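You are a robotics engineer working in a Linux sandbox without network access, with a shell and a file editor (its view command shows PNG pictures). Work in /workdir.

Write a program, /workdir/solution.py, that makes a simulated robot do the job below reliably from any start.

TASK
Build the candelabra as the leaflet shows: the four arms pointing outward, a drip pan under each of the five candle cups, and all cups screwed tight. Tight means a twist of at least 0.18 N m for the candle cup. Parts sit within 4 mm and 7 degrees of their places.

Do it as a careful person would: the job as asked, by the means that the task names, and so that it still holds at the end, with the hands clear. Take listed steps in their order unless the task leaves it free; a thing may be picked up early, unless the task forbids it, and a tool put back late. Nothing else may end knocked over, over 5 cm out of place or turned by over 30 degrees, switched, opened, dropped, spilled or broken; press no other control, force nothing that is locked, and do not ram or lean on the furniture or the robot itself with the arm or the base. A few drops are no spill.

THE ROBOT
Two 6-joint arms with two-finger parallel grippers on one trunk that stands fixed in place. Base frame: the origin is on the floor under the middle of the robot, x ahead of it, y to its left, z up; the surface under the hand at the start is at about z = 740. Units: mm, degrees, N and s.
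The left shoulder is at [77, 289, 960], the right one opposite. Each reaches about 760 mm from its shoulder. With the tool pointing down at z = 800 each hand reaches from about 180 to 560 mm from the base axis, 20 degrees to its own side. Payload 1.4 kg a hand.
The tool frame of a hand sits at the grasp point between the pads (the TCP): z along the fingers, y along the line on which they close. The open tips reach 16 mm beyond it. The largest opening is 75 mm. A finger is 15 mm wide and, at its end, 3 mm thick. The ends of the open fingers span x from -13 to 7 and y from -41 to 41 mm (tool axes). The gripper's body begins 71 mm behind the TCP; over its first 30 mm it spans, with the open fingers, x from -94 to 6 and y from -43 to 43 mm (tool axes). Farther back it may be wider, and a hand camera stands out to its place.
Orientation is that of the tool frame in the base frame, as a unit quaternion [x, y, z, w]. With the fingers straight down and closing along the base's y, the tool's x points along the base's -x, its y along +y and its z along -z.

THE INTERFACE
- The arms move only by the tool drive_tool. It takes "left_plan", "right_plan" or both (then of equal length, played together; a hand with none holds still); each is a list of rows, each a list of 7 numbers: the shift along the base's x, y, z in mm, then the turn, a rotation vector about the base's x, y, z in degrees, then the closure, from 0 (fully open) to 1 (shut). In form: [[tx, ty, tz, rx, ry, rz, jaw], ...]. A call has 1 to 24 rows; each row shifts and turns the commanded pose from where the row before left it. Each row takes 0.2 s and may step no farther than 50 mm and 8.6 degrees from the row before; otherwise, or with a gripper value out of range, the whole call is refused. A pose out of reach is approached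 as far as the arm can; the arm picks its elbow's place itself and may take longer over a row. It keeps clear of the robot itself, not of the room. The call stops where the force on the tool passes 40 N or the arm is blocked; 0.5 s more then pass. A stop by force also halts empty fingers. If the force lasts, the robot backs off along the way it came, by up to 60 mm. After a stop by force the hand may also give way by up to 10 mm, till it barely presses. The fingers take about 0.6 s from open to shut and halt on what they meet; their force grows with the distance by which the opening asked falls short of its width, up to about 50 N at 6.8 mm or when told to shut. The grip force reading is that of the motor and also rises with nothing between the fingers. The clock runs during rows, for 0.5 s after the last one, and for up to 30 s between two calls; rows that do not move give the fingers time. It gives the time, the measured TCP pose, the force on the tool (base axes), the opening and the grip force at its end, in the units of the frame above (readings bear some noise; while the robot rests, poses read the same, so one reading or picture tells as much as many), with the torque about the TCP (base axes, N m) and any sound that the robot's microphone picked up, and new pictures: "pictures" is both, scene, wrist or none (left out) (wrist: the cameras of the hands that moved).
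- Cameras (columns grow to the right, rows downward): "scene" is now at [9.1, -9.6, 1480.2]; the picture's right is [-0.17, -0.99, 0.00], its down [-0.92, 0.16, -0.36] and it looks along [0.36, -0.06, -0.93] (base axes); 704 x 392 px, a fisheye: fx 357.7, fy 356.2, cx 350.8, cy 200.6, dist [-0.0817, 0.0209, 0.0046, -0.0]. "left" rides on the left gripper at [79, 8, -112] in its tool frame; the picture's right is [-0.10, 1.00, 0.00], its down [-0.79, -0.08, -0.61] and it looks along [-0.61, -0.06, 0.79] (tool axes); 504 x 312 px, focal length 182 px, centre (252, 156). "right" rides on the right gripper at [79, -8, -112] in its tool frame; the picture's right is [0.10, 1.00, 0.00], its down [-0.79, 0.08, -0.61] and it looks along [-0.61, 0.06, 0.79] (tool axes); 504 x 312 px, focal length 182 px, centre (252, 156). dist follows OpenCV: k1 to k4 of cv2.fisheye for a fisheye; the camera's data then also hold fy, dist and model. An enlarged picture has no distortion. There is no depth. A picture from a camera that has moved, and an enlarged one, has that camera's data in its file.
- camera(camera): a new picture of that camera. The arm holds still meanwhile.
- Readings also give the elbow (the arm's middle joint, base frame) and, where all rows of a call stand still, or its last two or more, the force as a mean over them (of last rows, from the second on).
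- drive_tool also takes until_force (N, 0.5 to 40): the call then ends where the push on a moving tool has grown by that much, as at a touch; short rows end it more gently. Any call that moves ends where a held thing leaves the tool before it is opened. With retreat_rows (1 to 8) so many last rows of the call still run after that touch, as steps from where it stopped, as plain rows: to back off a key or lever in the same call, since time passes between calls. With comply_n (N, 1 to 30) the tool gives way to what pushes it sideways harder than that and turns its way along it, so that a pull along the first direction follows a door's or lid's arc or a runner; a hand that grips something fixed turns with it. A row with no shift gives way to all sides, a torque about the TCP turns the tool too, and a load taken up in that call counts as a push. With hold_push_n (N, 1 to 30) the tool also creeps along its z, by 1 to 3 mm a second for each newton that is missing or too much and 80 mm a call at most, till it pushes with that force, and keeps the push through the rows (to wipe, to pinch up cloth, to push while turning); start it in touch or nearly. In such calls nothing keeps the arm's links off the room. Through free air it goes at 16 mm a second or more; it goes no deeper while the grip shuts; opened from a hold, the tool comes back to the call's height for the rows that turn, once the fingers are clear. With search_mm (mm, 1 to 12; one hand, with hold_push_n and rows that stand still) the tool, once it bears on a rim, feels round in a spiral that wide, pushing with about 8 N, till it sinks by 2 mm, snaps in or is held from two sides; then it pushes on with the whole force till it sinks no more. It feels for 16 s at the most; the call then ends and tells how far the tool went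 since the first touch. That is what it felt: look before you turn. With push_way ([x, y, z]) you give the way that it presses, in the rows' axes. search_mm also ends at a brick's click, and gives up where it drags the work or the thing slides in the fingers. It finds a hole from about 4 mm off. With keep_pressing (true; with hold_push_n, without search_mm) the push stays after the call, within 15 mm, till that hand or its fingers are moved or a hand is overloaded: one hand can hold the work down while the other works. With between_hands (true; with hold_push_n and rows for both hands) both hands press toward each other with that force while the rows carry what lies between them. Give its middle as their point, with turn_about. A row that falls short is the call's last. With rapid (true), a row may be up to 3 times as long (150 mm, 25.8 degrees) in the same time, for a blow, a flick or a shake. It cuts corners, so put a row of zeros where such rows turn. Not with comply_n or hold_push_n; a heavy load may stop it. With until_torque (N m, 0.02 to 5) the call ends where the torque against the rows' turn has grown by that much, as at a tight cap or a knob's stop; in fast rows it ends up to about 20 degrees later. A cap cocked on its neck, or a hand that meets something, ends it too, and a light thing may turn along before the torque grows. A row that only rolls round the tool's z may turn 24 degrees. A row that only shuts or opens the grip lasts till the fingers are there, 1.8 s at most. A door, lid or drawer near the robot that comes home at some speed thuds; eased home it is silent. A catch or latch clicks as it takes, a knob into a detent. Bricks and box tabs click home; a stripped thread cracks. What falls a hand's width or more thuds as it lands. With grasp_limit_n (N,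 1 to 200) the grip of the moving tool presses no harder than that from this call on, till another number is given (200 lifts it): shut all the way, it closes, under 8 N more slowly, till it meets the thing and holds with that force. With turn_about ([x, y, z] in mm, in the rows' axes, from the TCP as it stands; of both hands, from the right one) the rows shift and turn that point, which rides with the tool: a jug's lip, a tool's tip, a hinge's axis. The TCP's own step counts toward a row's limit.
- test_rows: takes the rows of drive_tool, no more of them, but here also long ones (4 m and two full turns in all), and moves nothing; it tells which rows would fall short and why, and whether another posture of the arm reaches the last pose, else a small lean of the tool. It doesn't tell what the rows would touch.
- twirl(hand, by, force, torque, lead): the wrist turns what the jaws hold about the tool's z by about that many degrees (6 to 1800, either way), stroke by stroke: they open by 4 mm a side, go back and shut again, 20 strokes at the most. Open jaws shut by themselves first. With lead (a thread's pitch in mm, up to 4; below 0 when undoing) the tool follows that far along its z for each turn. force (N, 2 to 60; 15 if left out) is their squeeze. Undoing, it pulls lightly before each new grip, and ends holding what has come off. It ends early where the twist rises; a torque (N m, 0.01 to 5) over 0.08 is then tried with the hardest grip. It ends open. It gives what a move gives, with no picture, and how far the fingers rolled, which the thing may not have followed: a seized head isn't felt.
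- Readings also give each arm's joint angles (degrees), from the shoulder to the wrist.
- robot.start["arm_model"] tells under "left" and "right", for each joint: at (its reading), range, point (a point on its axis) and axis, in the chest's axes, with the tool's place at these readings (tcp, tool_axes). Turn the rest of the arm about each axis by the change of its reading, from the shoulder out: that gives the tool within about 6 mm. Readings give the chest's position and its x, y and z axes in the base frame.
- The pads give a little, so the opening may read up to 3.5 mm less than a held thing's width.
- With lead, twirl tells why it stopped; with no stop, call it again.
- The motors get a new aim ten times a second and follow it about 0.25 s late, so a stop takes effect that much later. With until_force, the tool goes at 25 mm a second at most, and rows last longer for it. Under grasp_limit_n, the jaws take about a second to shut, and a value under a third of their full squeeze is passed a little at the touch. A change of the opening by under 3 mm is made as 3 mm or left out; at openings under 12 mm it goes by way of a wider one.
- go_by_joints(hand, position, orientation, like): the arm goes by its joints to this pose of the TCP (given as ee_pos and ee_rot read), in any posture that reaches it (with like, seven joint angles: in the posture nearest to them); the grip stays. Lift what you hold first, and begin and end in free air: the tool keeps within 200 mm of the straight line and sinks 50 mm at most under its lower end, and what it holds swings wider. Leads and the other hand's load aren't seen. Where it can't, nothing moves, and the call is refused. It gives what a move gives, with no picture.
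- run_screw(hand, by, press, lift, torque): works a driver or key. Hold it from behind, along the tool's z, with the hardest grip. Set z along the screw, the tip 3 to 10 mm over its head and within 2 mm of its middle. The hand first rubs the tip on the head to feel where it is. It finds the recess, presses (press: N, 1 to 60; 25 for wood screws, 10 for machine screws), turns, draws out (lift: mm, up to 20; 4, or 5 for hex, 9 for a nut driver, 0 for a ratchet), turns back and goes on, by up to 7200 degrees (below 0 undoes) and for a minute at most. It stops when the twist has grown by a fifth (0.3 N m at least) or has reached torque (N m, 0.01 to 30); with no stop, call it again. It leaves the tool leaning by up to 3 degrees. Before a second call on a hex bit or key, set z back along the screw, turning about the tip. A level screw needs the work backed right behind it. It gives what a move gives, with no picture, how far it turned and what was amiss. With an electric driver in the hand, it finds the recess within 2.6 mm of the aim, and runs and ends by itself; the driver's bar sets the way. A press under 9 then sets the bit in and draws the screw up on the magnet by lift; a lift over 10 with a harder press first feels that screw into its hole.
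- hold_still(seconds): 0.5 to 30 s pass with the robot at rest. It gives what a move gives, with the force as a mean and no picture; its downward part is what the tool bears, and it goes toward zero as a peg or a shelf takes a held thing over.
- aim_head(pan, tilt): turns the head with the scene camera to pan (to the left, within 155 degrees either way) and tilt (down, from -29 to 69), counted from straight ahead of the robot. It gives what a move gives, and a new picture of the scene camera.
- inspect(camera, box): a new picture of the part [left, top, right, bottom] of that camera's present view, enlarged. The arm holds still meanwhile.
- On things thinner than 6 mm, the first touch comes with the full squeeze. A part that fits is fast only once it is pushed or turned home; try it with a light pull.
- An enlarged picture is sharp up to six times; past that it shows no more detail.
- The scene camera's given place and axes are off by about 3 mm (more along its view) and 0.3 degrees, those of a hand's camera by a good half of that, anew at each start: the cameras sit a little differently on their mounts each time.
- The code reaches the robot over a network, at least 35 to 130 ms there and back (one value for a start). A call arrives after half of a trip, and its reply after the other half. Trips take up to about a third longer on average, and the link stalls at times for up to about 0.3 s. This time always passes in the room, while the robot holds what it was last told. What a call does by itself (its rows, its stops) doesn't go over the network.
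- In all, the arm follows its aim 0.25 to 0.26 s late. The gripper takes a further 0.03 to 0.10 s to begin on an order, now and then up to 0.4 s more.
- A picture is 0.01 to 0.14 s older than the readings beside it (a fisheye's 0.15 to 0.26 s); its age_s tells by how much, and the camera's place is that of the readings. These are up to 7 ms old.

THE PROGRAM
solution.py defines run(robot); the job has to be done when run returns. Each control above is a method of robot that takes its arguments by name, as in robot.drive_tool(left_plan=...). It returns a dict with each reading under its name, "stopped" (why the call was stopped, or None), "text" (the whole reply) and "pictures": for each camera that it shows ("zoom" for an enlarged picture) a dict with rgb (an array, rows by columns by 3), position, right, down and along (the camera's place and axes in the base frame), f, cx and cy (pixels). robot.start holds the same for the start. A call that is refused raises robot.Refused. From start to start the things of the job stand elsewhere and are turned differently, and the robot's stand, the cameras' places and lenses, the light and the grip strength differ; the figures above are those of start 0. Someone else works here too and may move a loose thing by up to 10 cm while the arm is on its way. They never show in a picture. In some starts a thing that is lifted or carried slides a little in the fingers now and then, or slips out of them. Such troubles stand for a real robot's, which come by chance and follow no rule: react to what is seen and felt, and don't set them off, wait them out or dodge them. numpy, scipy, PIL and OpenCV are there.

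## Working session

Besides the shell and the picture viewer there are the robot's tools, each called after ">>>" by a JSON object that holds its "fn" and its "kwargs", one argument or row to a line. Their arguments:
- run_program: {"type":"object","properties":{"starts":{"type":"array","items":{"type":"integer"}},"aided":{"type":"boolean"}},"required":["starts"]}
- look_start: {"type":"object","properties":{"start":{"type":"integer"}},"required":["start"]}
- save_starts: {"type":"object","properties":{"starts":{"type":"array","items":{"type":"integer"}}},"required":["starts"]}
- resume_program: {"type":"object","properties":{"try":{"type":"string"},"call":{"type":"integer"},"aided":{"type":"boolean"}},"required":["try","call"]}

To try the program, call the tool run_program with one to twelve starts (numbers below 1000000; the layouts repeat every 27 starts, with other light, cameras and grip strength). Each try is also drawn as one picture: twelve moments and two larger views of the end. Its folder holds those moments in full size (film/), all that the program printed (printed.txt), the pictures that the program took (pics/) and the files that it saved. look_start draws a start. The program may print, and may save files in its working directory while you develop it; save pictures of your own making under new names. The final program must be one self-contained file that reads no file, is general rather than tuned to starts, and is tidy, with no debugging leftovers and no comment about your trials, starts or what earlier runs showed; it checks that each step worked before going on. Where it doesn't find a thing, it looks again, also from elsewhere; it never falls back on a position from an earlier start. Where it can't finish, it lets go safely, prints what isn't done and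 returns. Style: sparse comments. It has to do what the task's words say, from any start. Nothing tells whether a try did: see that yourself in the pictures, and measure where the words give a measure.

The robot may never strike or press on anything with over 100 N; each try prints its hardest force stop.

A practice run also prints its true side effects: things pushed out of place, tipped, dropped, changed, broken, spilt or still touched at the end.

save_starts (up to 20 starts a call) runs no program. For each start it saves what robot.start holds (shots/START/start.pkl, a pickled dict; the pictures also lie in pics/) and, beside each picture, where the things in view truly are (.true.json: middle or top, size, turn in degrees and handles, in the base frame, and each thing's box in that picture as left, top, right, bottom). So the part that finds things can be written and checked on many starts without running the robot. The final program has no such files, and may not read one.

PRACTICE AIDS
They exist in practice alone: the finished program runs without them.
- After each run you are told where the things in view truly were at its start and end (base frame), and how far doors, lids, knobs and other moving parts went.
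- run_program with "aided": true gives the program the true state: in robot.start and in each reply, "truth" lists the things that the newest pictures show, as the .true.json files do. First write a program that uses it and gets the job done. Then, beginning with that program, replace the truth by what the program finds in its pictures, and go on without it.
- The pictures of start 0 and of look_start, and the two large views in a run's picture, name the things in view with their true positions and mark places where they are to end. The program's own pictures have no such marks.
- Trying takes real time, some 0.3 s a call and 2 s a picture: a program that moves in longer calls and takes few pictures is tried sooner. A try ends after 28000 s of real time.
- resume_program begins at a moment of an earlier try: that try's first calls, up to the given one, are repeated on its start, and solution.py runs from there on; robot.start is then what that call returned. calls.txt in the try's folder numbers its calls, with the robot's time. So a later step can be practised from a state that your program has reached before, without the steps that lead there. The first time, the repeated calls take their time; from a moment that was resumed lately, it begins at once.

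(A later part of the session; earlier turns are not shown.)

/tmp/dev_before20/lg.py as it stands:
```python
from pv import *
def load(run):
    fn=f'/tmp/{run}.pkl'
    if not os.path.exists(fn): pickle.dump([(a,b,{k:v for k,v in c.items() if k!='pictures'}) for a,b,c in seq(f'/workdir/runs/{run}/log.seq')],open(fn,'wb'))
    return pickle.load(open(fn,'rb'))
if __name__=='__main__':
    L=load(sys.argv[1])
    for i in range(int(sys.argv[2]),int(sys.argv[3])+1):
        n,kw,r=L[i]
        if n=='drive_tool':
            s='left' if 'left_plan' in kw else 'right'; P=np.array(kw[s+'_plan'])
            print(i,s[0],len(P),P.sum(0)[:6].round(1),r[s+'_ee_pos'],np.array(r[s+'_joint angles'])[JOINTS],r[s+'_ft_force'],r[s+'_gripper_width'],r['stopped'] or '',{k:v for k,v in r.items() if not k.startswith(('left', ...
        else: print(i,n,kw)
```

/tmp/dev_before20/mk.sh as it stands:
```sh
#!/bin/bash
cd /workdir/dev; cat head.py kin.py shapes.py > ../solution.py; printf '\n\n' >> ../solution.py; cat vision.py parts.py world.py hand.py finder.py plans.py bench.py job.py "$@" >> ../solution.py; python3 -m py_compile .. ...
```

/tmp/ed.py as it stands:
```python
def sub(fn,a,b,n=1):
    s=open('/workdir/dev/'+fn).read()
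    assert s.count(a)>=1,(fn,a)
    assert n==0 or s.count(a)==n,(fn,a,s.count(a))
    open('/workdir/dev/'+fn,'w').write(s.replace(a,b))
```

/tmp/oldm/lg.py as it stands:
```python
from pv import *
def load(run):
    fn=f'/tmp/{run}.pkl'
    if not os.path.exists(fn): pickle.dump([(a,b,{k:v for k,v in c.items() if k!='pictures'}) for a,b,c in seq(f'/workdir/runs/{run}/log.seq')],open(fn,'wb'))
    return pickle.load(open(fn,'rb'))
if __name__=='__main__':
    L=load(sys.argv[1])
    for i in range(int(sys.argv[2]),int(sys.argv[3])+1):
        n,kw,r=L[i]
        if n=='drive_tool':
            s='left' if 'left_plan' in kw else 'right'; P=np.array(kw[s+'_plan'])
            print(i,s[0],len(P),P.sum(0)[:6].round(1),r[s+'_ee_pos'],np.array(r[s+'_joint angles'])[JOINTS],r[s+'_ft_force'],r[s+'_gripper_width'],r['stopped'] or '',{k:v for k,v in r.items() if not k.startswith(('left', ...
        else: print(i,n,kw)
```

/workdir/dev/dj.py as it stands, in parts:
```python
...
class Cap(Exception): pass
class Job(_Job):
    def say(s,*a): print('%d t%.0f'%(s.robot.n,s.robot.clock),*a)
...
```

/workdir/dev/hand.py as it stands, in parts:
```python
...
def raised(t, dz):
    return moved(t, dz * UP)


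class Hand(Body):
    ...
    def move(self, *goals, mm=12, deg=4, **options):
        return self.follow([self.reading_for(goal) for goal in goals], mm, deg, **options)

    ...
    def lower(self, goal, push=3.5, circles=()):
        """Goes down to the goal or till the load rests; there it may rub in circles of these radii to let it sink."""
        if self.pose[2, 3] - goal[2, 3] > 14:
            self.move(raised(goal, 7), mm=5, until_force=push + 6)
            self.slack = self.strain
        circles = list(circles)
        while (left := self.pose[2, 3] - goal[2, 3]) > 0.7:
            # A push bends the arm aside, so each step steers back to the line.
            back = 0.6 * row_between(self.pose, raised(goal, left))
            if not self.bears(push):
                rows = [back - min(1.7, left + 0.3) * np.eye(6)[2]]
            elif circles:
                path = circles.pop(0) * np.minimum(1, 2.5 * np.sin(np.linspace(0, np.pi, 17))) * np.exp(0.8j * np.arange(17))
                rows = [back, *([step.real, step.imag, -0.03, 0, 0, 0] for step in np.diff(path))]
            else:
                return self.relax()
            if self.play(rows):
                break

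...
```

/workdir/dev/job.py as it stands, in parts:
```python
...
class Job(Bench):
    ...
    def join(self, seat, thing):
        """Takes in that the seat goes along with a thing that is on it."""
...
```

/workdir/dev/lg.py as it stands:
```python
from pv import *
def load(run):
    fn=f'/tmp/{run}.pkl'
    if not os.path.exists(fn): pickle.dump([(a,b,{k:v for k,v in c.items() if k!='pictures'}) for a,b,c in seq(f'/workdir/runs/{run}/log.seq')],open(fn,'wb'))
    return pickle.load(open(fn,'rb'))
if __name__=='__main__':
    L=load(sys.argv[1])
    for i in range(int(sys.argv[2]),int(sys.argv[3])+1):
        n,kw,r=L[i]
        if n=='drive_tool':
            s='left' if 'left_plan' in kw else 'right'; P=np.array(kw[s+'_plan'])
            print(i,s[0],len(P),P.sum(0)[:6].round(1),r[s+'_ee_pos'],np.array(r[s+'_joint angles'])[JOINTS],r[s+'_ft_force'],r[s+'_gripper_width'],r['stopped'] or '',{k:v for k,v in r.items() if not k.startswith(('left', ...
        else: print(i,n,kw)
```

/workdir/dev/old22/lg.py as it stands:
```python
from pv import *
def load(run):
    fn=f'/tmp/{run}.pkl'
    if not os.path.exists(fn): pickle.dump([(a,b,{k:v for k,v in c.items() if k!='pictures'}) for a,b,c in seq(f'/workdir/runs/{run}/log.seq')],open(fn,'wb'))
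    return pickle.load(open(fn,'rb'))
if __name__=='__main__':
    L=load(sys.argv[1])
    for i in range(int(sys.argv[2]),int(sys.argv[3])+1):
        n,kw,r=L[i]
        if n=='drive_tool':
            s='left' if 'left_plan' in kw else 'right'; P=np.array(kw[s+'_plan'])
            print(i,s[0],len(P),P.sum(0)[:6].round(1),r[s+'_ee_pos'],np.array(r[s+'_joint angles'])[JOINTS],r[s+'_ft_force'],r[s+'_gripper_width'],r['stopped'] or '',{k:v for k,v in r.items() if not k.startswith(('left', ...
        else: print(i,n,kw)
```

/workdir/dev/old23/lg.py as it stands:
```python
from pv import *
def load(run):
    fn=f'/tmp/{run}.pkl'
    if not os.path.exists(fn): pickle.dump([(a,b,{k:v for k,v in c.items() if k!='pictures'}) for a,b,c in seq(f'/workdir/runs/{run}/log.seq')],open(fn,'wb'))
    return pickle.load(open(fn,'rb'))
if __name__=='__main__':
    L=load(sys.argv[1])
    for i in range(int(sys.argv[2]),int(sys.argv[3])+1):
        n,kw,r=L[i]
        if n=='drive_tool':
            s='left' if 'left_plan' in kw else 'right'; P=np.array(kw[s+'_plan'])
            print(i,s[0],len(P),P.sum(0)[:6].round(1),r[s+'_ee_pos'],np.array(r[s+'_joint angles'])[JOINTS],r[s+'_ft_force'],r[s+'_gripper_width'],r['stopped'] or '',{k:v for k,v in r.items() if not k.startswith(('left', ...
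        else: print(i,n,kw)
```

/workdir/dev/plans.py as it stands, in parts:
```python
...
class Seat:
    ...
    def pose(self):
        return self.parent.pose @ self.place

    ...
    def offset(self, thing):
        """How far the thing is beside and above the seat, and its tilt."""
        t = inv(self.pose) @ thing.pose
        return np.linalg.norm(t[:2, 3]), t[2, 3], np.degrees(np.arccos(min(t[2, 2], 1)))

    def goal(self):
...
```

```bash
cd /workdir/runs; awk '/^212 /{f=1} f' 024_start64/dbg.txt | cut -c1-200 | head -80
```

```text
212 t248   measure [ 0.71 77.08  0.49] [ 0.71 -0.06 77.08] sd [0.26 0.27 0.36] F [ 0.2 -0.8 -1.3] w 45.1
   STOP 213 drive_tool stopped in row 4 (left hand): the force on the tool changed by as much as was asked; the commanded pose now lies on the row's line, as far along as th
     p 213 l 15 [370.1  -6.6 929.2] st [0. 0. 0.] F [-0.5 -0.5 -2.1] T 0.01 w 45.1 el 113 off [ 0.28  1.35 68.87]
     p 214 l 1 [369.9  -7.  926.8] st [ 0.4 -0.4  0.7] F [ 1.7 -2.8 -2.5] T 0.0 w 45.1 el 113 off [-0.01  0.95 66.42]
     p 215 l 1 [369.4  -7.3 925. ] st [ 1.3 -0.6  0.8] F [ 0.7 -1.3 -2.6] T 0.0 w 45.1 el 113 off [-0.58  0.54 64.62]
     p 216 l 1 [368.6  -8.2 922.1] st [ 2.7 -0.1  2. ] F [-0.6  0.6 -3.1] T -0.03 w 45.1 el 114 off [-1.39 -0.36 61.71]
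     p 217 l 1 [369.4  -7.  919.8] st [ 3.1 -1.1  2.6] F [ 0.8  0.1 -1.7] T 0.0 w 45.1 el 114 off [-0.47  0.83 59.47]
     p 218 l 1 [369.3  -7.8 917.5] st [ 3.8 -0.8  3.2] F [-0.8 -0.5 -2. ] T -0.01 w 45.1 el 114 off [-0.66  0.13 57.11]
     p 219 l 1 [369.6  -7.3 914.6] st [ 4.2 -1.3  4.5] F [ 0.6 -1.  -2. ] T 0.0 w 45.1 el 115 off [-0.21  0.57 54.21]
     p 220 l 1 [369.7  -7.3 912.3] st [ 4.7 -1.7  5. ] F [ 0.1 -0.5 -2.8] T -0.03 w 45.1 el 115 off [-0.12  0.61 51.99]
     p 221 l 1 [369.7  -7.2 911.4] st [ 5.1 -2.1  4.3] F [ 0.3  0.5 -2.8] T 0.01 w 45.1 el 115 off [-0.11  0.72 51.  ]
     p 222 l 1 [370.5  -6.8 907.7] st [ 4.8 -2.9  6.3] F [ 0.9 -0.5 -1.8] T 0.02 w 45.1 el 116 off [ 0.72  0.99 47.38]
     p 223 l 1 [370.7  -7.1 907.3] st [ 4.6 -3.3  5. ] F [-0.5  0.8 -3.3] T 0.04 w 45.1 el 116 off [ 0.9   0.79 46.94]
     p 224 l 1 [370.   -8.5 905.6] st [ 5.1 -2.3  5. ] F [-0.5  0.4 -2.3] T -0.02 w 45.1 el 116 off [ 0.2  -0.64 45.23]
     p 225 l 1 [370.6  -8.1 904. ] st [ 4.8 -2.3  4.9] F [-0.1 -0.5 -2.5] T 0.01 w 45.1 el 116 off [ 0.85 -0.29 43.66]
     p 226 l 1 [370.   -8.5 902.4] st [ 5.3 -1.8  4.8] F [ 0.   0.5 -2.5] T -0.01 w 45.1 el 116 off [ 0.24 -0.7  42.07]
     p 227 l 1 [370.6  -7.8 900.8] st [ 5.  -2.1  4.7] F [-0.8  0.4 -2.5] T 0.0 w 45.1 el 117 off [ 0.85  0.   40.47]
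     p 228 l 1 [370.4  -7.7 899.2] st [ 5.1 -2.3  4.6] F [ 0.3 -0.4 -2.2] T -0.06 w 45.1 el 117 off [ 0.69  0.1  38.91]
     p 229 l 1 [370.3  -7.6 898. ] st [ 5.3 -2.5  4.1] F [ 0.8 -1.7 -2.6] T -0.03 w 45.1 el 117 off [ 0.58  0.15 37.72]
     p 230 l 1 [370.9  -7.6 895.2] st [ 4.8 -2.6  5.2] F [-0.8 -0.2 -2.2] T 0.0 w 45.1 el 117 off [ 1.12  0.2  34.88]
     p 231 l 1 [370.6  -7.8 894.4] st [ 4.8 -2.6  4.3] F [ 0.   0.6 -3.5] T 0.0 w 45.1 el 117 off [ 0.8   0.05 34.06]
     p 232 l 1 [370.4  -8.  892.9] st [ 4.9 -2.4  4.1] F [ 0.1 -1.  -2.8] T 0.01 w 45.1 el 118 off [ 0.62 -0.16 32.57]
     p 233 l 1 [370.1  -7.7 890.7] st [ 5.3 -2.6  4.7] F [-0.5 -1.  -2.8] T 0.02 w 45.1 el 118 off [ 0.38 -0.   30.36]
     p 234 l 1 [370.   -8.2 889.3] st [ 5.6 -2.2  4.4] F [-0.2 -0.3 -2.1] T 0.04 w 45.1 el 118 off [ 0.28 -0.46 28.95]
     p 235 l 1 [370.5  -7.7 887.3] st [ 5.4 -2.5  4.7] F [-3.1  2.8 -2.6] T 0.0 w 45.1 el 118 off [ 0.76  0.08 26.93]
     p 236 l 1 [370.6  -7.7 885.4] st [ 5.2 -2.6  4.8] F [-0.8  1.7 -2. ] T 0.04 w 45.1 el 118 off [ 0.78  0.14 25.08]
     p 237 l 1 [371.   -7.5 883.9] st [ 4.7 -3.   4.6] F [-1.5  0.4 -2.4] T 0.0 w 45.1 el 118 off [ 1.18  0.43 23.58]
     p 238 l 1 [370.7  -7.7 882.7] st [ 4.7 -2.9  4.2] F [-0.1 -0.1 -1.9] T 0.0 w 45.1 el 119 off [ 0.97  0.03 22.36]
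     p 239 l 1 [370.3  -8.2 881. ] st [ 4.9 -2.6  4.2] F [-1.3 -0.7 -2.7] T 0.01 w 45.1 el 119 off [ 0.57 -0.38 20.66]
     p 240 l 1 [369.8  -8.7 878.1] st [ 5.5 -2.   5.4] F [-1.6  1.2 -3.1] T -0.06 w 45.1 el 119 off [ 0.03 -0.85 17.72]
     p 241 l 1 [370.   -8.5 877.5] st [ 5.7 -1.7  4.3] F [ 0.4  0.  -2.2] T -0.03 w 45.1 el 119 off [ 0.24 -0.64 17.13]
     p 242 l 1 [370.4  -8.1 875.2] st [ 5.6 -1.8  4.9] F [-1.   1.  -1.8] T -0.04 w 45.1 el 120 off [ 0.69 -0.24 14.87]
     p 243 l 1 [370.7  -8.1 873.7] st [ 5.3 -1.6  4.7] F [ 0.1  0.2 -1.8] T -0.03 w 45.1 el 120 off [ 0.99 -0.25 13.37]
     p 244 l 1 [370.8  -7.7 872.4] st [ 5.  -1.9  4.3] F [-0.5 -1.  -2.1] T 0.01 w 45.1 el 120 off [ 1.15  0.15 12.11]
     p 245 l 1 [370.2  -7.9 870.8] st [ 5.4 -1.9  4.2] F [ 0.3 -1.2 -3.1] T 0.0 w 45.1 el 120 off [ 0.53 -0.1  10.53]
     p 246 l 1 [370.1  -8.  869.7] st [ 5.7 -1.8  3.6] F [-1.  -0.4 -2.2] T -0.01 w 45.1 el 120 off [ 0.44 -0.21  9.42]
     p 247 l 1 [370.6  -7.5 867.3] st [ 5.4 -2.2  4.3] F [-0.5  0.  -2.3] T 0.0 w 45.1 el 121 off [0.94 0.34 7.02]
     p 248 l 1 [370.8  -7.8 865.3] st [ 5.1 -2.2  4.6] F [-1.5  3.  -2.8] T -0.04 w 45.1 el 120 off [0.96 0.08 4.96]
     p 249 l 1 [370.2  -8.2 864.1] st [ 5.6 -1.8  4.1] F [-0.8  0.  -1.6] T -0.02 w 45.1 el 121 off [ 0.4  -0.37  3.8 ]
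     p 250 l 1 [370.4  -8.  861.9] st [ 5.6 -1.9  4.6] F [-0.7 -0.7 -0.9] T 0.0 w 45.1 el 121 off [ 0.61 -0.18  1.61]
     p 251 l 1 [370.5  -7.9 860.5] st [ 5.5 -1.9  4.3] F [ 0.7  0.  -2.4] T 0.02 w 45.1 el 121 off [ 0.72 -0.03  0.21]
     p 252 l 1 [370.8  -7.4 860.3] st [ 5.2 -2.4  2.8] F [-4.4  2.4  2.2] T 0.01 w 45.1 el 121 off [1.09 0.51 0.03]
     p 253 l 1 [370.9  -7.4 860.1] st [ 5.  -2.7  1.3] F [-4.4  2.2  5.6] T -0.01 w 45.1 el 121 off [ 1.23  0.51 -0.15]
     p 254 l 1 [371.2  -7.6 859.4] st [ 4.4 -2.8  0.3] F [-9.5  5.4  7.2] T -0.01 w 45.1 el 121 off [ 1.54  0.35 -0.86]
     p 255 l 1 [371.7  -7.6 859.2] st [ 3.5 -2.9 -1.1] F [-7.8  3.5 10.5] T 0.02 w 45.1 el 121 off [ 2.09  0.32 -1.11]
     p 256 l 1 [371.7  -7.7 859. ] st [ 2.8 -3.  -2.6] F [-10.6   5.9  11.7] T -0.02 w 45.1 el 121 off [ 2.13  0.21 -1.29]
     p 257 l 1 [371.3  -7.5 859.6] st [ 0.3 -0.2 -1.6] F [-4.2 -0.7  5.3] T -0.01 w 45.1 el 122 off [ 2.    0.2  -0.54]
257 t297   inserted [ 0.16 -0.53  0.85] [-4.2 -0.7  5.3]
     p 258 l 2 [369.8  -8.  860.1] st [ 0.7  0.2 -2.1] F [-0.8  0.9 -0.2] T 0.03 w 62.1 el 122
     p 259 l 7 [371.3  -8.4 968.6] st [-0.3  0.8 -0.4] F [-0.4  0.7 -0.4] T 0.02 w 62.1 el 108
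     m 260 left hub q0.89 n59 [-1.45  0.07  0.19] [-0.11 -0.06  0.53] 
     m 260 left foot q0.87 n29 [-0.   -0.43 -0.47] [-0.13 -0.03 -0.13] 
     m 261 right hub q0.90 n65 [ 1.53 -0.02  0.08] [ 0.15  0.05 -0.48] 
     m 261 right foot q0.92 n23 [-0.37  0.05  0.02] [ 0.02  0.01 -0.05] 
261 t301   measure [0.73 0.06 0.26] [0.73 0.05 0.06] sd [0.31 0.33 0.42] F [-0.4  0.7 -0.4] w 62.1
CAP
real 384 cpu 14 {'drive_tool': (47, 89, 53), 'inspect': (2, 2, 0)}
```

```bash
cd /workdir/dev; python3 - <<'E'
exec(open('/tmp/ed.py').read())
sub('hand.py','''        if self.pose[2, 3] - goal[2, 3] > 14:
            self.move(raised(goal, 7), mm=5, until_force=push + 6)
            self.slack = self.strain
        circles = list(circles)
        while (left := self.pose[2, 3] - goal[2, 3]) > 0.7:
''','''        circles, halted = list(circles), np.inf
        while (left := self.pose[2, 3] - goal[2, 3]) > 0.7:
            if 14 < left < halted - 6:
                self.move(raised(goal, 7), mm=5, until_force=push + 6)
                self.slack, halted = self.strain, self.pose[2, 3] - goal[2, 3]
                continue
''')
E
cat > /tmp/t64.py <<'E'
REPLAY=('023_start64',218)
_J3=Job
class Job(_J3):
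    def fill(s,kind,places):
        if kind=='arm': raise Cap()
        return _J3.fill(s,kind,places)
    def hangs(s,seat):
        r=_J3.hangs(s,seat); s.say('HANGS',r,np.array(seat.offset(seat.thing))); return r
    def sink(s,hand,seat,drop):
        if s.robot.n>215: return _J3.sink(s,hand,seat,drop)
        thing=hand.held
        hand.lower(raised(hand.pose, (drop if drop > 1 else seat.rest - 3) - seat.offset(thing)[1]), 3.5); s.join(seat,thing); return True
E
./mk.sh rec.py dj.py /tmp/t64.py
```

```text
(no output)
```

>>> {"fn": "resume_program", "kwargs": {
  "try": "023_start64",
  "call": 218,
  "aided": true
}}

```text
start 64: the program ran to its end; ended at 321 s after 58 calls; force stops 0; side effects: none; picture: runs/025_start64/film.png
truly, at the start (base frame, mm): candelabra foot middle [546.0, -128.0, 830.0], turned 133.0 degrees; chased stem middle [633.0, 166.0, 762.0], turned 134.0 degrees; blue bead middle [367.0, 339.0, 749.0], turned 135.0 degrees; arm hub middle [737.0, 297.0, 753.0], turned -34.0 degrees; flanged neck middle [535.0, 0.0, 758.0], turned 77.0 degrees; scrolled arm middle [563.0, 175.0, 766.0], turned -102.0 degrees; drip pan middle [450.0, 45.0, 746.0], turned 91.0 degrees; scrolled arm middle [411.0, 110.0, 766.0], turned -11.0 degrees; drip pan middle [439.0, -397.0, 746.0], turned -67.0 degrees; scrolled arm middle [356.0, 250.0, 766.0], turned -92.0 degrees; drip pan middle [512.0, -259.0, 746.0], turned -57.0 degrees; scrolled arm middle [608.0, 386.0, 766.0], turned 141.0 degrees; drip pan middle [386.0, -153.0, 746.0], turned -172.0 degrees; drip pan middle [565.0, -385.0, 746.0], turned 22.0 degrees; candle cup middle [371.0, 32.0, 756.0], turned 154.0 degrees; candle cup middle [626.0, 52.0,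 756.0], turned -95.0 degrees
truly, at the end (base frame, mm): candelabra foot middle [378.0, -8.0, 830.0], turned 123.0 degrees; chased stem middle [378.0, -8.0, 796.0], turned 102.0 degrees; blue bead middle [378.0, -8.0, 828.0], turned 84.0 degrees; arm hub middle [378.0, -8.0, 850.0], turned -44.0 degrees; flanged neck middle [535.0, 0.0, 758.0], turned 77.0 degrees; scrolled arm middle [563.0, 175.0, 766.0], turned -102.0 degrees; drip pan middle [408.0, 440.0, 746.0], turned 142.0 degrees; scrolled arm middle [411.0, 110.0, 766.0], turned -11.0 degrees; drip pan middle [439.0, -397.0, 746.0], turned -67.0 degrees; scrolled arm middle [356.0, 250.0, 766.0], turned -92.0 degrees; drip pan middle [512.0, -259.0, 746.0], turned -57.0 degrees; scrolled arm middle [608.0, 386.0, 766.0], turned 141.0 degrees; drip pan middle [386.0, -153.0, 746.0], turned -172.0 degrees; drip pan middle [565.0, -385.0, 746.0], turned 22.0 degrees; candle cup middle [469.0, 341.0, 756.0], turned -166.0 degrees; candle cup middle [626.0, 52.0, 756.0], turned -95.0 degrees
CAP
calls 276 clock 321 1 troubles
```

```bash
cd /workdir/runs; awk '/^212 /{f=1} f' 025_start64/dbg.txt | grep -v "m 232 scene" | cut -c1-200 | head -120
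```

```text
212 t248   measure [ 0.71 77.08  0.49] [ 0.71 -0.06 77.08] sd [0.26 0.27 0.36] F [ 0.2 -0.8 -1.3] w 45.1
   STOP 213 drive_tool stopped in row 4 (left hand): the force on the tool changed by as much as was asked; the commanded pose now lies on the row's line, as far along as th
     p 213 l 15 [370.4  -6.3 930.4] st [0. 0. 0.] F [-2.   1.5  0. ] T -0.02 w 45.1 el 113 off [ 0.59  1.65 70.06]
     p 214 l 1 [371.   -7.4 930. ] st [-0.5  0.1 -1.3] F [-1.9  3.5  1.9] T 0.02 w 45.1 el 113 off [ 1.19  0.55 69.66]
     p 215 l 1 [371.2  -7.1 929.7] st [-1.1 -0.5 -2.7] F [-3.9  1.   7.6] T -0.04 w 45.1 el 114 off [ 1.62  0.73 69.5 ]
     p 216 l 1 [371.4  -6.9 929.8] st [-0.2 -0.2 -1.1] F [-4.9  2.   3.4] T 0.05 w 45.1 el 113 off [ 1.78  0.94 69.58]
216 t252   inserted [ 0.33 69.6   0.44] [-4.9  2.   3.4]
     p 217 l 2 [370.7  -7.2 930.5] st [ 0.2 -0.  -1.7] F [ 0.2 -0.6 -0.2] T -0.02 w 62.1 el 113
     p 218 l 3 [372.5  -8.3 971.1] st [-1.5  1.1  1.1] F [-0.4  0.8 -0.6] T -0.02 w 62.1 el 107
     m 219 left hub q0.14 n10 [-0.81  1.66  3.87] [ 0.88 -0.68  5.38] BAD
     m 219 left foot q0.57 n19 [-0.01  1.27 -0.62] [ 0.32 -0.15 -0.35] 
     m 220 right hub q0.34 n24 [-0.15  0.7   4.63] [-3.17  2.04 -3.21] BAD
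     m 220 right foot q0.74 n18 [-0.13 -0.02  0.01] [-0.01 -0.04 -0.08] 
     m 221 scene hub q0.00 n0 [0. 0. 0.] [0. 0. 0.] BAD
     m 221 scene foot q0.78 n29 [-0.99 -1.07  0.1 ] [-0.    0.   -1.25] 
221 t255   measure None [0. 0. 0.] sd [0.72 0.72 3.04] F [-0.4  0.8 -0.6] w 62.1
221 t255 TROUBLE the hub was not seen on its seat ['advance', 'mount']
     post left [-138.  360.  410.]
     p 222 l 20 [ 241.6  351.9 1151.3] st [-1.5  2.4  0.3] F [-0.5 -0.7 -1.2] T 0.03 w 75.0 el 94
     post right [-138. -344.  410.]
     p 223 r 12 [ 240.7 -351.2 1149.8] st [ 0.4  0.8 -2.3] F [-0.6 -0.3  0.2] T 0.04 w 75.0 el 95
232 t278 stock [('rack', 451, 208, 749, 1.0), ('cup', 470, 339, 756, 1.0), ('cup', 411, -299, 757, 1.0), ('cup', 357, -229, 757, 1.0), ('cup', 626, 50, 757, 1.0), ('arm', 564, 172, 766, 1.0), ('neck',
232 t278 CONFIRM hub
     post left [-45. 256. 245.]
     p 233 l 12 [332.3 250.2 985.3] st [-0.7  0.3 -0. ] F [-1.2 -0.6 -1.5] T 0.03 w 75.0 el 126
     post right [ -45. -256.  245.]
     p 234 r 12 [ 332.7 -263.9  984.4] st [ 0.8  0.7 -1.6] F [0.2 0.1 0.8] T -0.05 w 75.0 el 125
     m 235 right foot+ q0.65 n107 [-0.72  1.03 -0.54] [ 0.03 -0.02  0.3 ] 
     m 236 left foot+ q0.61 n102 [-0.57 -0.66 -1.46] [-0.24  0.16 -0.51] 
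     m 237 scene hub q0.22 n23 [-0.91 -0.6   0.04] [ 0.1   0.66 -2.46] BAD
     m 237 scene foot q0.69 n107 [-0.08 -0.14 -0.71] [ 0.05 -0.35 -0.31] 
     m 238 left hub q0.15 n10 [ 0.24 -0.48  4.56] [ 0.27  2.12 -1.69] BAD
     m 238 left foot q0.68 n17 [-0.05  0.06  0.  ] [-0.02  0.01 -0.02] 
     m 239 right hub q0.28 n20 [ 0.69 -0.54 -2.39] [ 0.65 -0.18 -0.72] BAD
     m 239 right foot q0.74 n18 [ 0.12 -0.09 -0.03] [0.01 0.01 0.01] 
     m 240 scene hub q0.21 n23 [-0.47 -0.08 -0.79] [-0.71  3.31 -2.36] BAD
     m 240 scene foot q0.68 n105 [-0.19  0.03 -0.56] [ 0.02 -0.31 -0.19] 
240 t287   measure None [0. 0. 0.] sd [0.72 0.72 3.04] F [-1.2 -0.6 -1.5] w 75.0
     better hub [69.5   1.43]
     m 241 left hub q0.80 n28 [ 0.15 -0.46 -0.09] [-0.09 -0.13  0.17] 
241 t287 HANGS True [ 2.66 69.46  0.5 ]
241 t287 TAKE hub [380. -12. 919.] 1.00 left lean 19 head -43 cost 1.0 open 62
     travel left [368.  -1. 990.]
     p 242 l 22 [367.5  -1.8 989.9] st [-0.8  1.3 -0.1] F [-1.9  1.5 -1.1] T -0.03 w 62.1 el 66
     m 243 left hub q0.92 n91 [0.49 3.04 1.63] [-1.06 -0.34  1.1 ] 
     m 243 left foot q0.84 n20 [-0.36 -0.73  0.09] [-0.14  0.18 -0.09] 
     p 244 l 5 [372.3  -4.2 946.9] st [ 0.4  1.1 -0.1] F [-1.1 -0.1 -0.4] T 0.01 w 62.1 el 76
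     m 245 left hub q0.84 n121 [-0.13  0.02  0.88] [-0.42 -0.08  0.1 ] 
     p 246 l 4 [376.6  -7.3 929.2] st [-0.2  1.6 -0.3] F [-0.4 -0.6  1. ] T 0.05 w 62.1 el 78
     p 247 l 2 [376.   -7.  929.1] st [ 0.4  1.3 -0.2] F [-0.1  0.1  0.3] T 0.03 w 45.1 el 79
247 t299   width 45.1 46.3 [-0.1  0.1  0.3]
     p 248 l 8 [375.2  -5.9 964.3] st [1.2 0.2 2.5] F [ 0.  -0.9 -2.1] T 0.01 w 45.1 el 70
248 t301 INSERT hub [378. -10. 837.]
     travel left [376.  -7. 972.]
     p 249 l 1 [375.6  -6.8 971.4] st [ 1.2 -0.3  3.1] F [-0.5  0.7 -3.7] T 0.01 w 45.1 el 68 off [  0.07   0.53 112.37]
     m 250 left hub q0.84 n106 [ 0.48 -0.51  0.15] [-0.07  0.3  -0.19] 
     m 251 right foot+ q0.80 n113 [ 0.87  0.19 -0.03] [-0.01 -0.11  0.02] 
     m 252 left foot+ q0.81 n118 [-1.83 -0.7   1.44] [-0.2   0.03 -0.47] 
     m 253 left foot q0.87 n35 [-0.16  0.08  0.27] [-0.03 -0.11  0.03] 
     p 254 l 3 [374.4  -6.8 948.8] st [ 2.3 -0.7  3. ] F [ 1.5 -1.6 -1.3] T -0.04 w 45.1 el 74 off [-1.29  0.43 90.02]
     m 255 left hub q0.84 n106 [ 0.11 -0.12 -0.09] [ 0.03  0.02 -0.01] 
     m 256 left hub q0.88 n84 [ 0.11 -0.13 -0.18] [-0.21 -0.36  0.16] 
     m 256 left foot q0.91 n16 [-0.65 -0.69 -0.06] [ 0.06 -0.03 -0.05] 
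     m 257 right hub q0.79 n16 [-0.03  0.47  0.3 ] [-0.04  0.55 -0.06] 
     m 257 right foot q0.94 n23 [ 0.23 -0.09 -0.  ] [0.02 0.02 0.01] 
257 t304   measure [ 1.59 90.25  0.45] [-0.97  1.28 90.25] sd [0.22 0.32 0.41] F [ 1.5 -1.6 -1.3] w 45.1
     p 258 l 1 [375.7  -7.4 945.6] st [ 2.5 -0.8  2.2] F [ 1.3 -1.2 -1.8] T -0.03 w 45.1 el 75 off [-0.08  0.17 86.87]
     p 259 l 1 [375.9  -7.7 944.1] st [ 2.4 -0.6  2. ] F [ 0.6 -0.7 -1.3] T -0.02 w 45.1 el 75 off [ 0.12 -0.13 85.37]
     p 260 l 1 [375.9  -7.7 941.5] st [ 2.4 -0.5  2.8] F [-2.6  1.3 -3.9] T 0.05 w 45.1 el 76 off [ 0.03 -0.09 82.84]
     p 261 l 1 [376.7  -6.9 940.8] st [ 1.6 -1.2  1.8] F [ 0.5  0.6 -1.7] T 0.01 w 45.1 el 76 off [ 0.89  0.7  82.14]
     p 262 l 1 [376.2  -7.1 939.6] st [ 1.6 -1.3  1.3] F [ 0.1 -0.1 -3.3] T -0.01 w 45.1 el 76 off [ 0.38  0.4  80.95]
     p 263 l 1 [375.8  -7.2 937.2] st [ 1.8 -1.4  2.1] F [ 1.  -1.1 -1.9] T -0.01 w 45.1 el 77 off [-0.05  0.27 78.46]
     p 264 l 1 [375.9  -7.9 936. ] st [ 1.8 -0.8  1.6] F [ 0.6 -0.7 -2.3] T -0.03 w 45.1 el 77 off [ 0.04 -0.48 77.26]
     p 265 l 1 [376.   -7.5 933.8] st [ 1.7 -0.9  2.6] F [-1.3  1.9 -4. ] T -0.02 w 45.1 el 77 off [ 0.18  0.05 75.15]
     m 266 left hub q0.84 n83 [ 0.3  -0.27 -0.21] [ 0.2  -0.31  0.27] 
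     m 266 left foot q0.91 n14 [ 0.52  0.39 -0.01] [ 0.04 -0.04 -0.03] 
     m 267 right hub q0.87 n25 [0.02 0.11 0.65] [-0.05  0.41 -0.08] 
     m 267 right foot q0.96 n24 [ 0.09 -0.08  0.01] [-0.03 -0.09  0.02] 
267 t310   measure [ 0.41 75.7   0.23] [-0.16 -0.31 75.7 ] sd [0.24 0.38 0.43] F [-1.3  1.9 -4. ] w 45.1
     p 268 l 15 [375.4  -7.3 862.4] st [ 2.2 -1.3  2.9] F [-0.5  0.2 -3. ] T 0.0 w 45.1 el 89 off [-0.74  0.02  3.86]
     p 269 l 1 [375.7  -7.6 861.1] st [ 2.2 -1.2  2.5] F [-0.7  0.  -1.7] T 0.02 w 45.1 el 89 off [-0.47 -0.27  2.55]
     p 270 l 1 [375.8  -7.  859.9] st [ 2.3 -1.9  2. ] F [-0.6  0.5 -2.5] T 0.0 w 45.1 el 90 off [-0.37  0.34  1.36]
     p 271 l 1 [375.7  -7.4 859. ] st [ 2.4 -1.9  1.2] F [-0.3  0.5  2.3] T 0.02 w 45.1 el 90 off [-0.47 -0.07  0.45]
     p 272 l 1 [375.5  -7.3 859.5] st [ 2.3 -1.4  1.4] F [ 2.2 -1.4  0.6] T -0.01 w 45.1 el 90 off [-0.67  0.04  0.96]
272 t318   inserted [0.08 0.96 0.21] [ 2.2 -1.4  0.6]
     p 273 l 2 [377.   -9.2 859.3] st [1.  0.5 1.7] F [ 1.8 -1.5  0.5] T 0.01 w 62.1 el 90
     p 274 l 7 [378.3 -10.6 969.1] st [-0.4  1.7  2. ] F [ 1.  -0.1 -0.1] T 0.01 w 62.1 el 70
     m 275 left hub q0.87 n90 [-1.06 -0.18  0.92] [-0.64 -0.34 -0.21] 
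     m 275 left foot q0.85 n55 [-0.19  0.38  1.78] [-0.28 -0.23 -0.15] 
     m 276 right hub q0.88 n63 [0.58 0.55 0.13] [ 0.35  0.12 -0.1 ] 
     m 276 right foot q0.94 n23 [ 0.17 -0.14 -0.  ] [ 0.01 -0.01 -0.  ] 
276 t321   measure [ 0.33 -0.23  0.31] [-0.33  0.04 -0.23] sd [0.27 0.31 0.38] F [ 1.  -0.1 -0.1] w 62.1
CAP
real 105 cpu 20 {'drive_tool': (26, 38, 64), 'inspect': (31, 36, 0), 'aim_head': (1, 2, 1)}
```

```bash
cd /workdir/runs; cat /tmp/k3.py; ls; python3 /tmp/k3.py 019_* 020_* 022_* 023_* 2>&1 | cut -c1-220 | tail -60
```

```text
import sys,glob; sys.path.insert(0,'/workdir/dev')
from lg import *
np.set_printoptions(suppress=True,precision=0,linewidth=170)
for d in sorted(glob.glob('/workdir/runs/*/dbg.txt')):
    ev=[int(l.split()[1]) for l in open(d) if 'left the tool' in l and 'STOP' in l]
    if not ev: continue
    run=d.split('/')[3]
    if not os.path.exists(f'/workdir/runs/{run}/log.seq'): print(run,'no log'); continue
    L=load(run)
    for n in ev:
        tk=[l for l in open(d) if ' TAKE ' in l and int(l.split()[0])<n][-1].strip()
        nm,kw,r=L[n]; s='left' if 'left_plan' in kw else 'right'; kind=tk.split()[3]
        gi=max(i for i in range(n) if 'grasp_limit_n' in L[i][1])
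        print(run,n,tk[:80],'| at',np.array(r[s+'_ee_pos']),r['stopped'][:18],'dt %.1f'%(r['clock']-L[gi][2]['clock']))
        before=[t['centre'] for i in range(max(0,n-60),gi) for t in (L[i][2].get('truth') or []) if kind in t['name'].split()[-1]]
        seen=[]
        for i in range(n,min(n+14,len(L))):
            for t in L[i][2].get('truth') or []:
                if kind in t['name'].split()[-1] and not any(np.linalg.norm(np.subtract(t['centre'],b))<1.5 for b in before+seen): seen.append(t['centre']); print('     ',i,L[i][2].get('clock'),t['centre'],t['yaw'],t['tilt'])
002_start1
003_start0
004_start12
004_start18
004_start3
004_start7
004_start9
005_start0
006_start0
007_start0
008_start0
009_start0
010_start0
011_start0
011_start1
011_start2
011_start3
012_start0
013_start0
014_start0
015_start0
015_start1
015_start12
015_start18
015_start2
015_start3
015_start4
015_start5
015_start6
015_start7
015_start8
015_start9
016_start0
016_start1
016_start4
016_start9
017_start0
018_start10
018_start11
018_start13
018_start14
018_start15
018_start16
018_start17
018_start19
019_start0
019_start1
019_start10
019_start11
019_start15
019_start19
019_start2
019_start3
019_start5
019_start7
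019_start8
019_start9
020_start0
020_start1
020_start10
020_start11
020_start3
020_start5
020_start7
020_start9
021_start12
021_start13
021_start2
021_start4
021_start6
021_start8
022_start14
022_start15
022_start16
022_start17
022_start18
022_start19
022_start28
022_start32
022_start34
022_start36
022_start37
022_start38
023_start27
023_start29
023_start30
023_start31
023_start33
023_start35
023_start39
023_start40
023_start41
023_start42
023_start45
023_start64
024_start64
025_start64
      867 1010.6 [467.0, -148.0, 747.0] 166.0 1
016_start4 459 451 t438 TAKE neck [ 371. -298.  758.] right lean 20 head -0 cost 4.1 open 38 | at [ 363. -298.  830.] stopped in row 7 ( dt 2.0
      459 453.4 [367.0, -291.0, 758.0] -105.0 0
016_start9 758 751 t1127 TAKE pan [450. 160. 746.] left lean 15 head -20 cost 2.4 open 64 | at [441. 170. 792.] stopped in row 5 ( dt 1.3
016_start9 1241 1234 t2259 TAKE pan [449. 160. 746.] left lean 15 head -20 cost 2.4 open 64 | at [439. 171. 800.] stopped in row 5 ( dt 1.5
      1241 2296.3 [445.0, 167.0, 746.0] 150.0 0
016_start9 1408 1401 t2661 TAKE pan [450. 160. 746.] left lean 15 head -20 cost 2.4 open 64 | at [441. 173. 805.] stopped in row 6 ( dt 1.6
019_start1 36 29 t22 TAKE pan [295.  34. 746.] right lean 15 head 50 cost 4.8 open 64 | at [292.  23. 819.] stopped in row 7 ( dt 1.8
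      36 34.3 [299.0, 24.0, 746.0] -96.0 0
019_start1 110 99 t122 TAKE stem [530. 139. 762.] left lean 40 head -20 cost 6.1 open 46 | at [514. 125. 949.] stopped in row 5 ( dt 3.7
      110 138.6 [481.0, 80.0, 754.0] 112.0 95
      111 142.8 [494.0, 21.0, 754.0] -80.0 95
019_start10 262 253 t274 TAKE arm [413. 110. 766.] left lean 15 head -11 cost 2.0 open 23 | at [ 389.  118. 1017.] stopped in row 12  dt 5.4
      262 292.6 [514.0, 89.0, 771.0] 178.0 155
      263 296.9 [528.0, 60.0, 747.0] 153.0 88
019_start10 773 766 t904 TAKE pan [ 386. -154.  746.] right lean 20 head 60 cost 1.8 open 64 | at [ 382. -159.  800.] stopped in row 5 ( dt 1.5
      773 915.0 [384.0, -152.0, 746.0] -174.0 0
019_start10 1073 1065 t1314 TAKE cup [350. 340. 757.] left lean 10 head 10 cost 3.8 open 45 | at [336. 339. 836.] stopped in row 7 ( dt 1.9
      1073 1334.4 [342.0, 339.0, 756.0] -153.0 0
019_start10 1289 1279 t1545 TAKE cup [409. 359. 756.] left lean 10 head 10 cost 4.9 open 45 | at [397. 362. 836.] stopped in row 1 ( dt 2.9
      1289 1566.1 [384.0, 371.0, 753.0] -150.0 74
019_start11 126 116 t150 TAKE bead [394. 203. 749.] left lean 35 head -20 cost 2.6 open 51 | at [400. 122. 908.] stopped in row 9 ( dt 4.6
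      126 166.5 [397.0, 147.0, 749.0] -167.0 0
019_start11 604 595 t657 TAKE cup [ 350. -324.  756.] right lean 15 head 0 cost 3.9 open 45 | at [ 321. -324.  915.] stopped in row 5 ( dt 3.8
      604 671.2 [324.0, -360.0, 753.0] -179.0 88
019_start9 160 147 t154 TAKE hub [678. 443. 753.] left lean 40 head -11 cost 7.7 open 62 | at [638. 455. 838.] stopped in row 7 ( dt 8.4
      160 183.6 [638.0, 465.0, 753.0] -177.0 0
019_start9 297 286 t307 TAKE arm [499. 514. 766.] left lean 15 head -229 cost 9.4 open 23 | at [502. 504. 803.] stopped in row 6 ( dt 2.3
      297 330.2 [502.0, 508.0, 766.0] 132.0 0
020_start10 229 220 t259 TAKE arm [414. 110. 766.] left lean 15 head -11 cost 2.0 open 23 | at [386. 119. 897.] stopped in row 5 ( dt 3.9
      229 277.1 [191.0, 112.0, 246.0] -171.0 154
      230 281.4 [116.0, 145.0, 53.0] -57.0 88
020_start11 37 29 t23 TAKE arm [493. -43. 766.] right lean 20 head 31 cost 7.8 open 23 | at [488. -56. 814.] stopped in row 7 ( dt 2.3
      37 42.7 [511.0, -37.0, 766.0] -150.0 0
020_start9 299 291 t311 TAKE arm [326. 231. 747.] left lean 20 head -102 cost 23.9 open 32 | at [298. 226. 819.] stopped in row 7 ( dt 1.8
      299 332.4 [323.0, 211.0, 747.0] 162.0 88
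      299 332.4 [410.0, -1.0, 865.0] -34.0 1
022_start17 37 29 t24 TAKE cup [374. -66. 756.] 1.00 right lean 10 head 30 cost 4.9 open 45 | at [371. -67. 809.] stopped in row 5 ( dt 1.4
      37 35.6 [378.0, -66.0, 756.0] -49.0 0
022_start18 200 189 t193 TAKE arm [316.  84. 766.] 1.00 right lean 15 head 49 cost 1.9 open 23 | at [304.  82. 911.] stopped in row 6 ( dt 4.5
      200 217.5 [219.0, -67.0, 637.0] 97.0 76
      201 222.9 [89.0, -176.0, 53.0] 66.0 88
022_start37 657 648 t779 TAKE pan [ 388. -151.  747.] 1.00 right lean 15 head 40 cost 0.7 open 6 | at [ 377. -159.  823.] stopped in row 7 ( dt 2.3
      657 795.6 [377.0, -158.0, 746.0] -174.0 0
023_start27 83 71 t78 TAKE pan [ 339. -145.  746.] 1.00 right lean 15 head 30 cost 3.7 open 64 | at [ 337. -264.  772.] stopped in row 7 ( dt 5.7
      83 95.2 [339.0, -257.0, 746.0] -114.0 0
      92 107.0 [343.0, -262.0, 747.0] -117.0 0
      93 108.3 [337.0, -262.0, 792.0] -117.0 1
      95 112.2 [241.0, -357.0, 1141.0] -140.0 29
023_start27 626 619 t708 TAKE pan [ 358. -359.  746.] 1.00 right lean 15 head -10 cost 0.2 open  | at [ 342. -356.  793.] stopped in row 5 ( dt 1.3
023_start27 686 678 t770 TAKE pan [ 359. -360.  746.] 1.00 right lean 15 head -30 cost 0.6 open  | at [ 341. -357.  797.] stopped in row 5 ( dt 1.4
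      686 781.9 [348.0, -365.0, 746.0] -20.0 0
023_start27 745 735 t832 TAKE pan [ 418. -181.  746.] 1.00 right lean 20 head 20 cost 0.9 open 6 | at [ 473. -195.  938.] stopped in row 16  dt 6.1
      745 849.9 [471.0, -212.0, 746.0] -75.0 0
023_start27 983 972 t1168 TAKE cup [ 640. -241.  756.] 1.00 right lean 30 head 0 cost 6.3 open 4 | at [ 528. -167.  848.] stopped in row 9 ( dt 4.5
023_start29 1088 1078 t1318 TAKE cup [495. -25. 756.] 1.00 right lean 15 head 90 cost 9.1 open 39 | at [502. -31. 839.] stopped in row 7 ( dt 2.1
      1088 1341.9 [485.0, -29.0, 756.0] -59.0 0
023_start30 137 129 t152 TAKE stem [474. 437. 763.] 1.00 left lean 45 head 20 cost 6.0 open 46 | at [449. 429. 817.] stopped in row 7 ( dt 1.8
      137 167.2 [488.0, 421.0, 756.0] 51.0 79
      138 170.2 [493.0, 415.0, 754.0] 43.0 95
```

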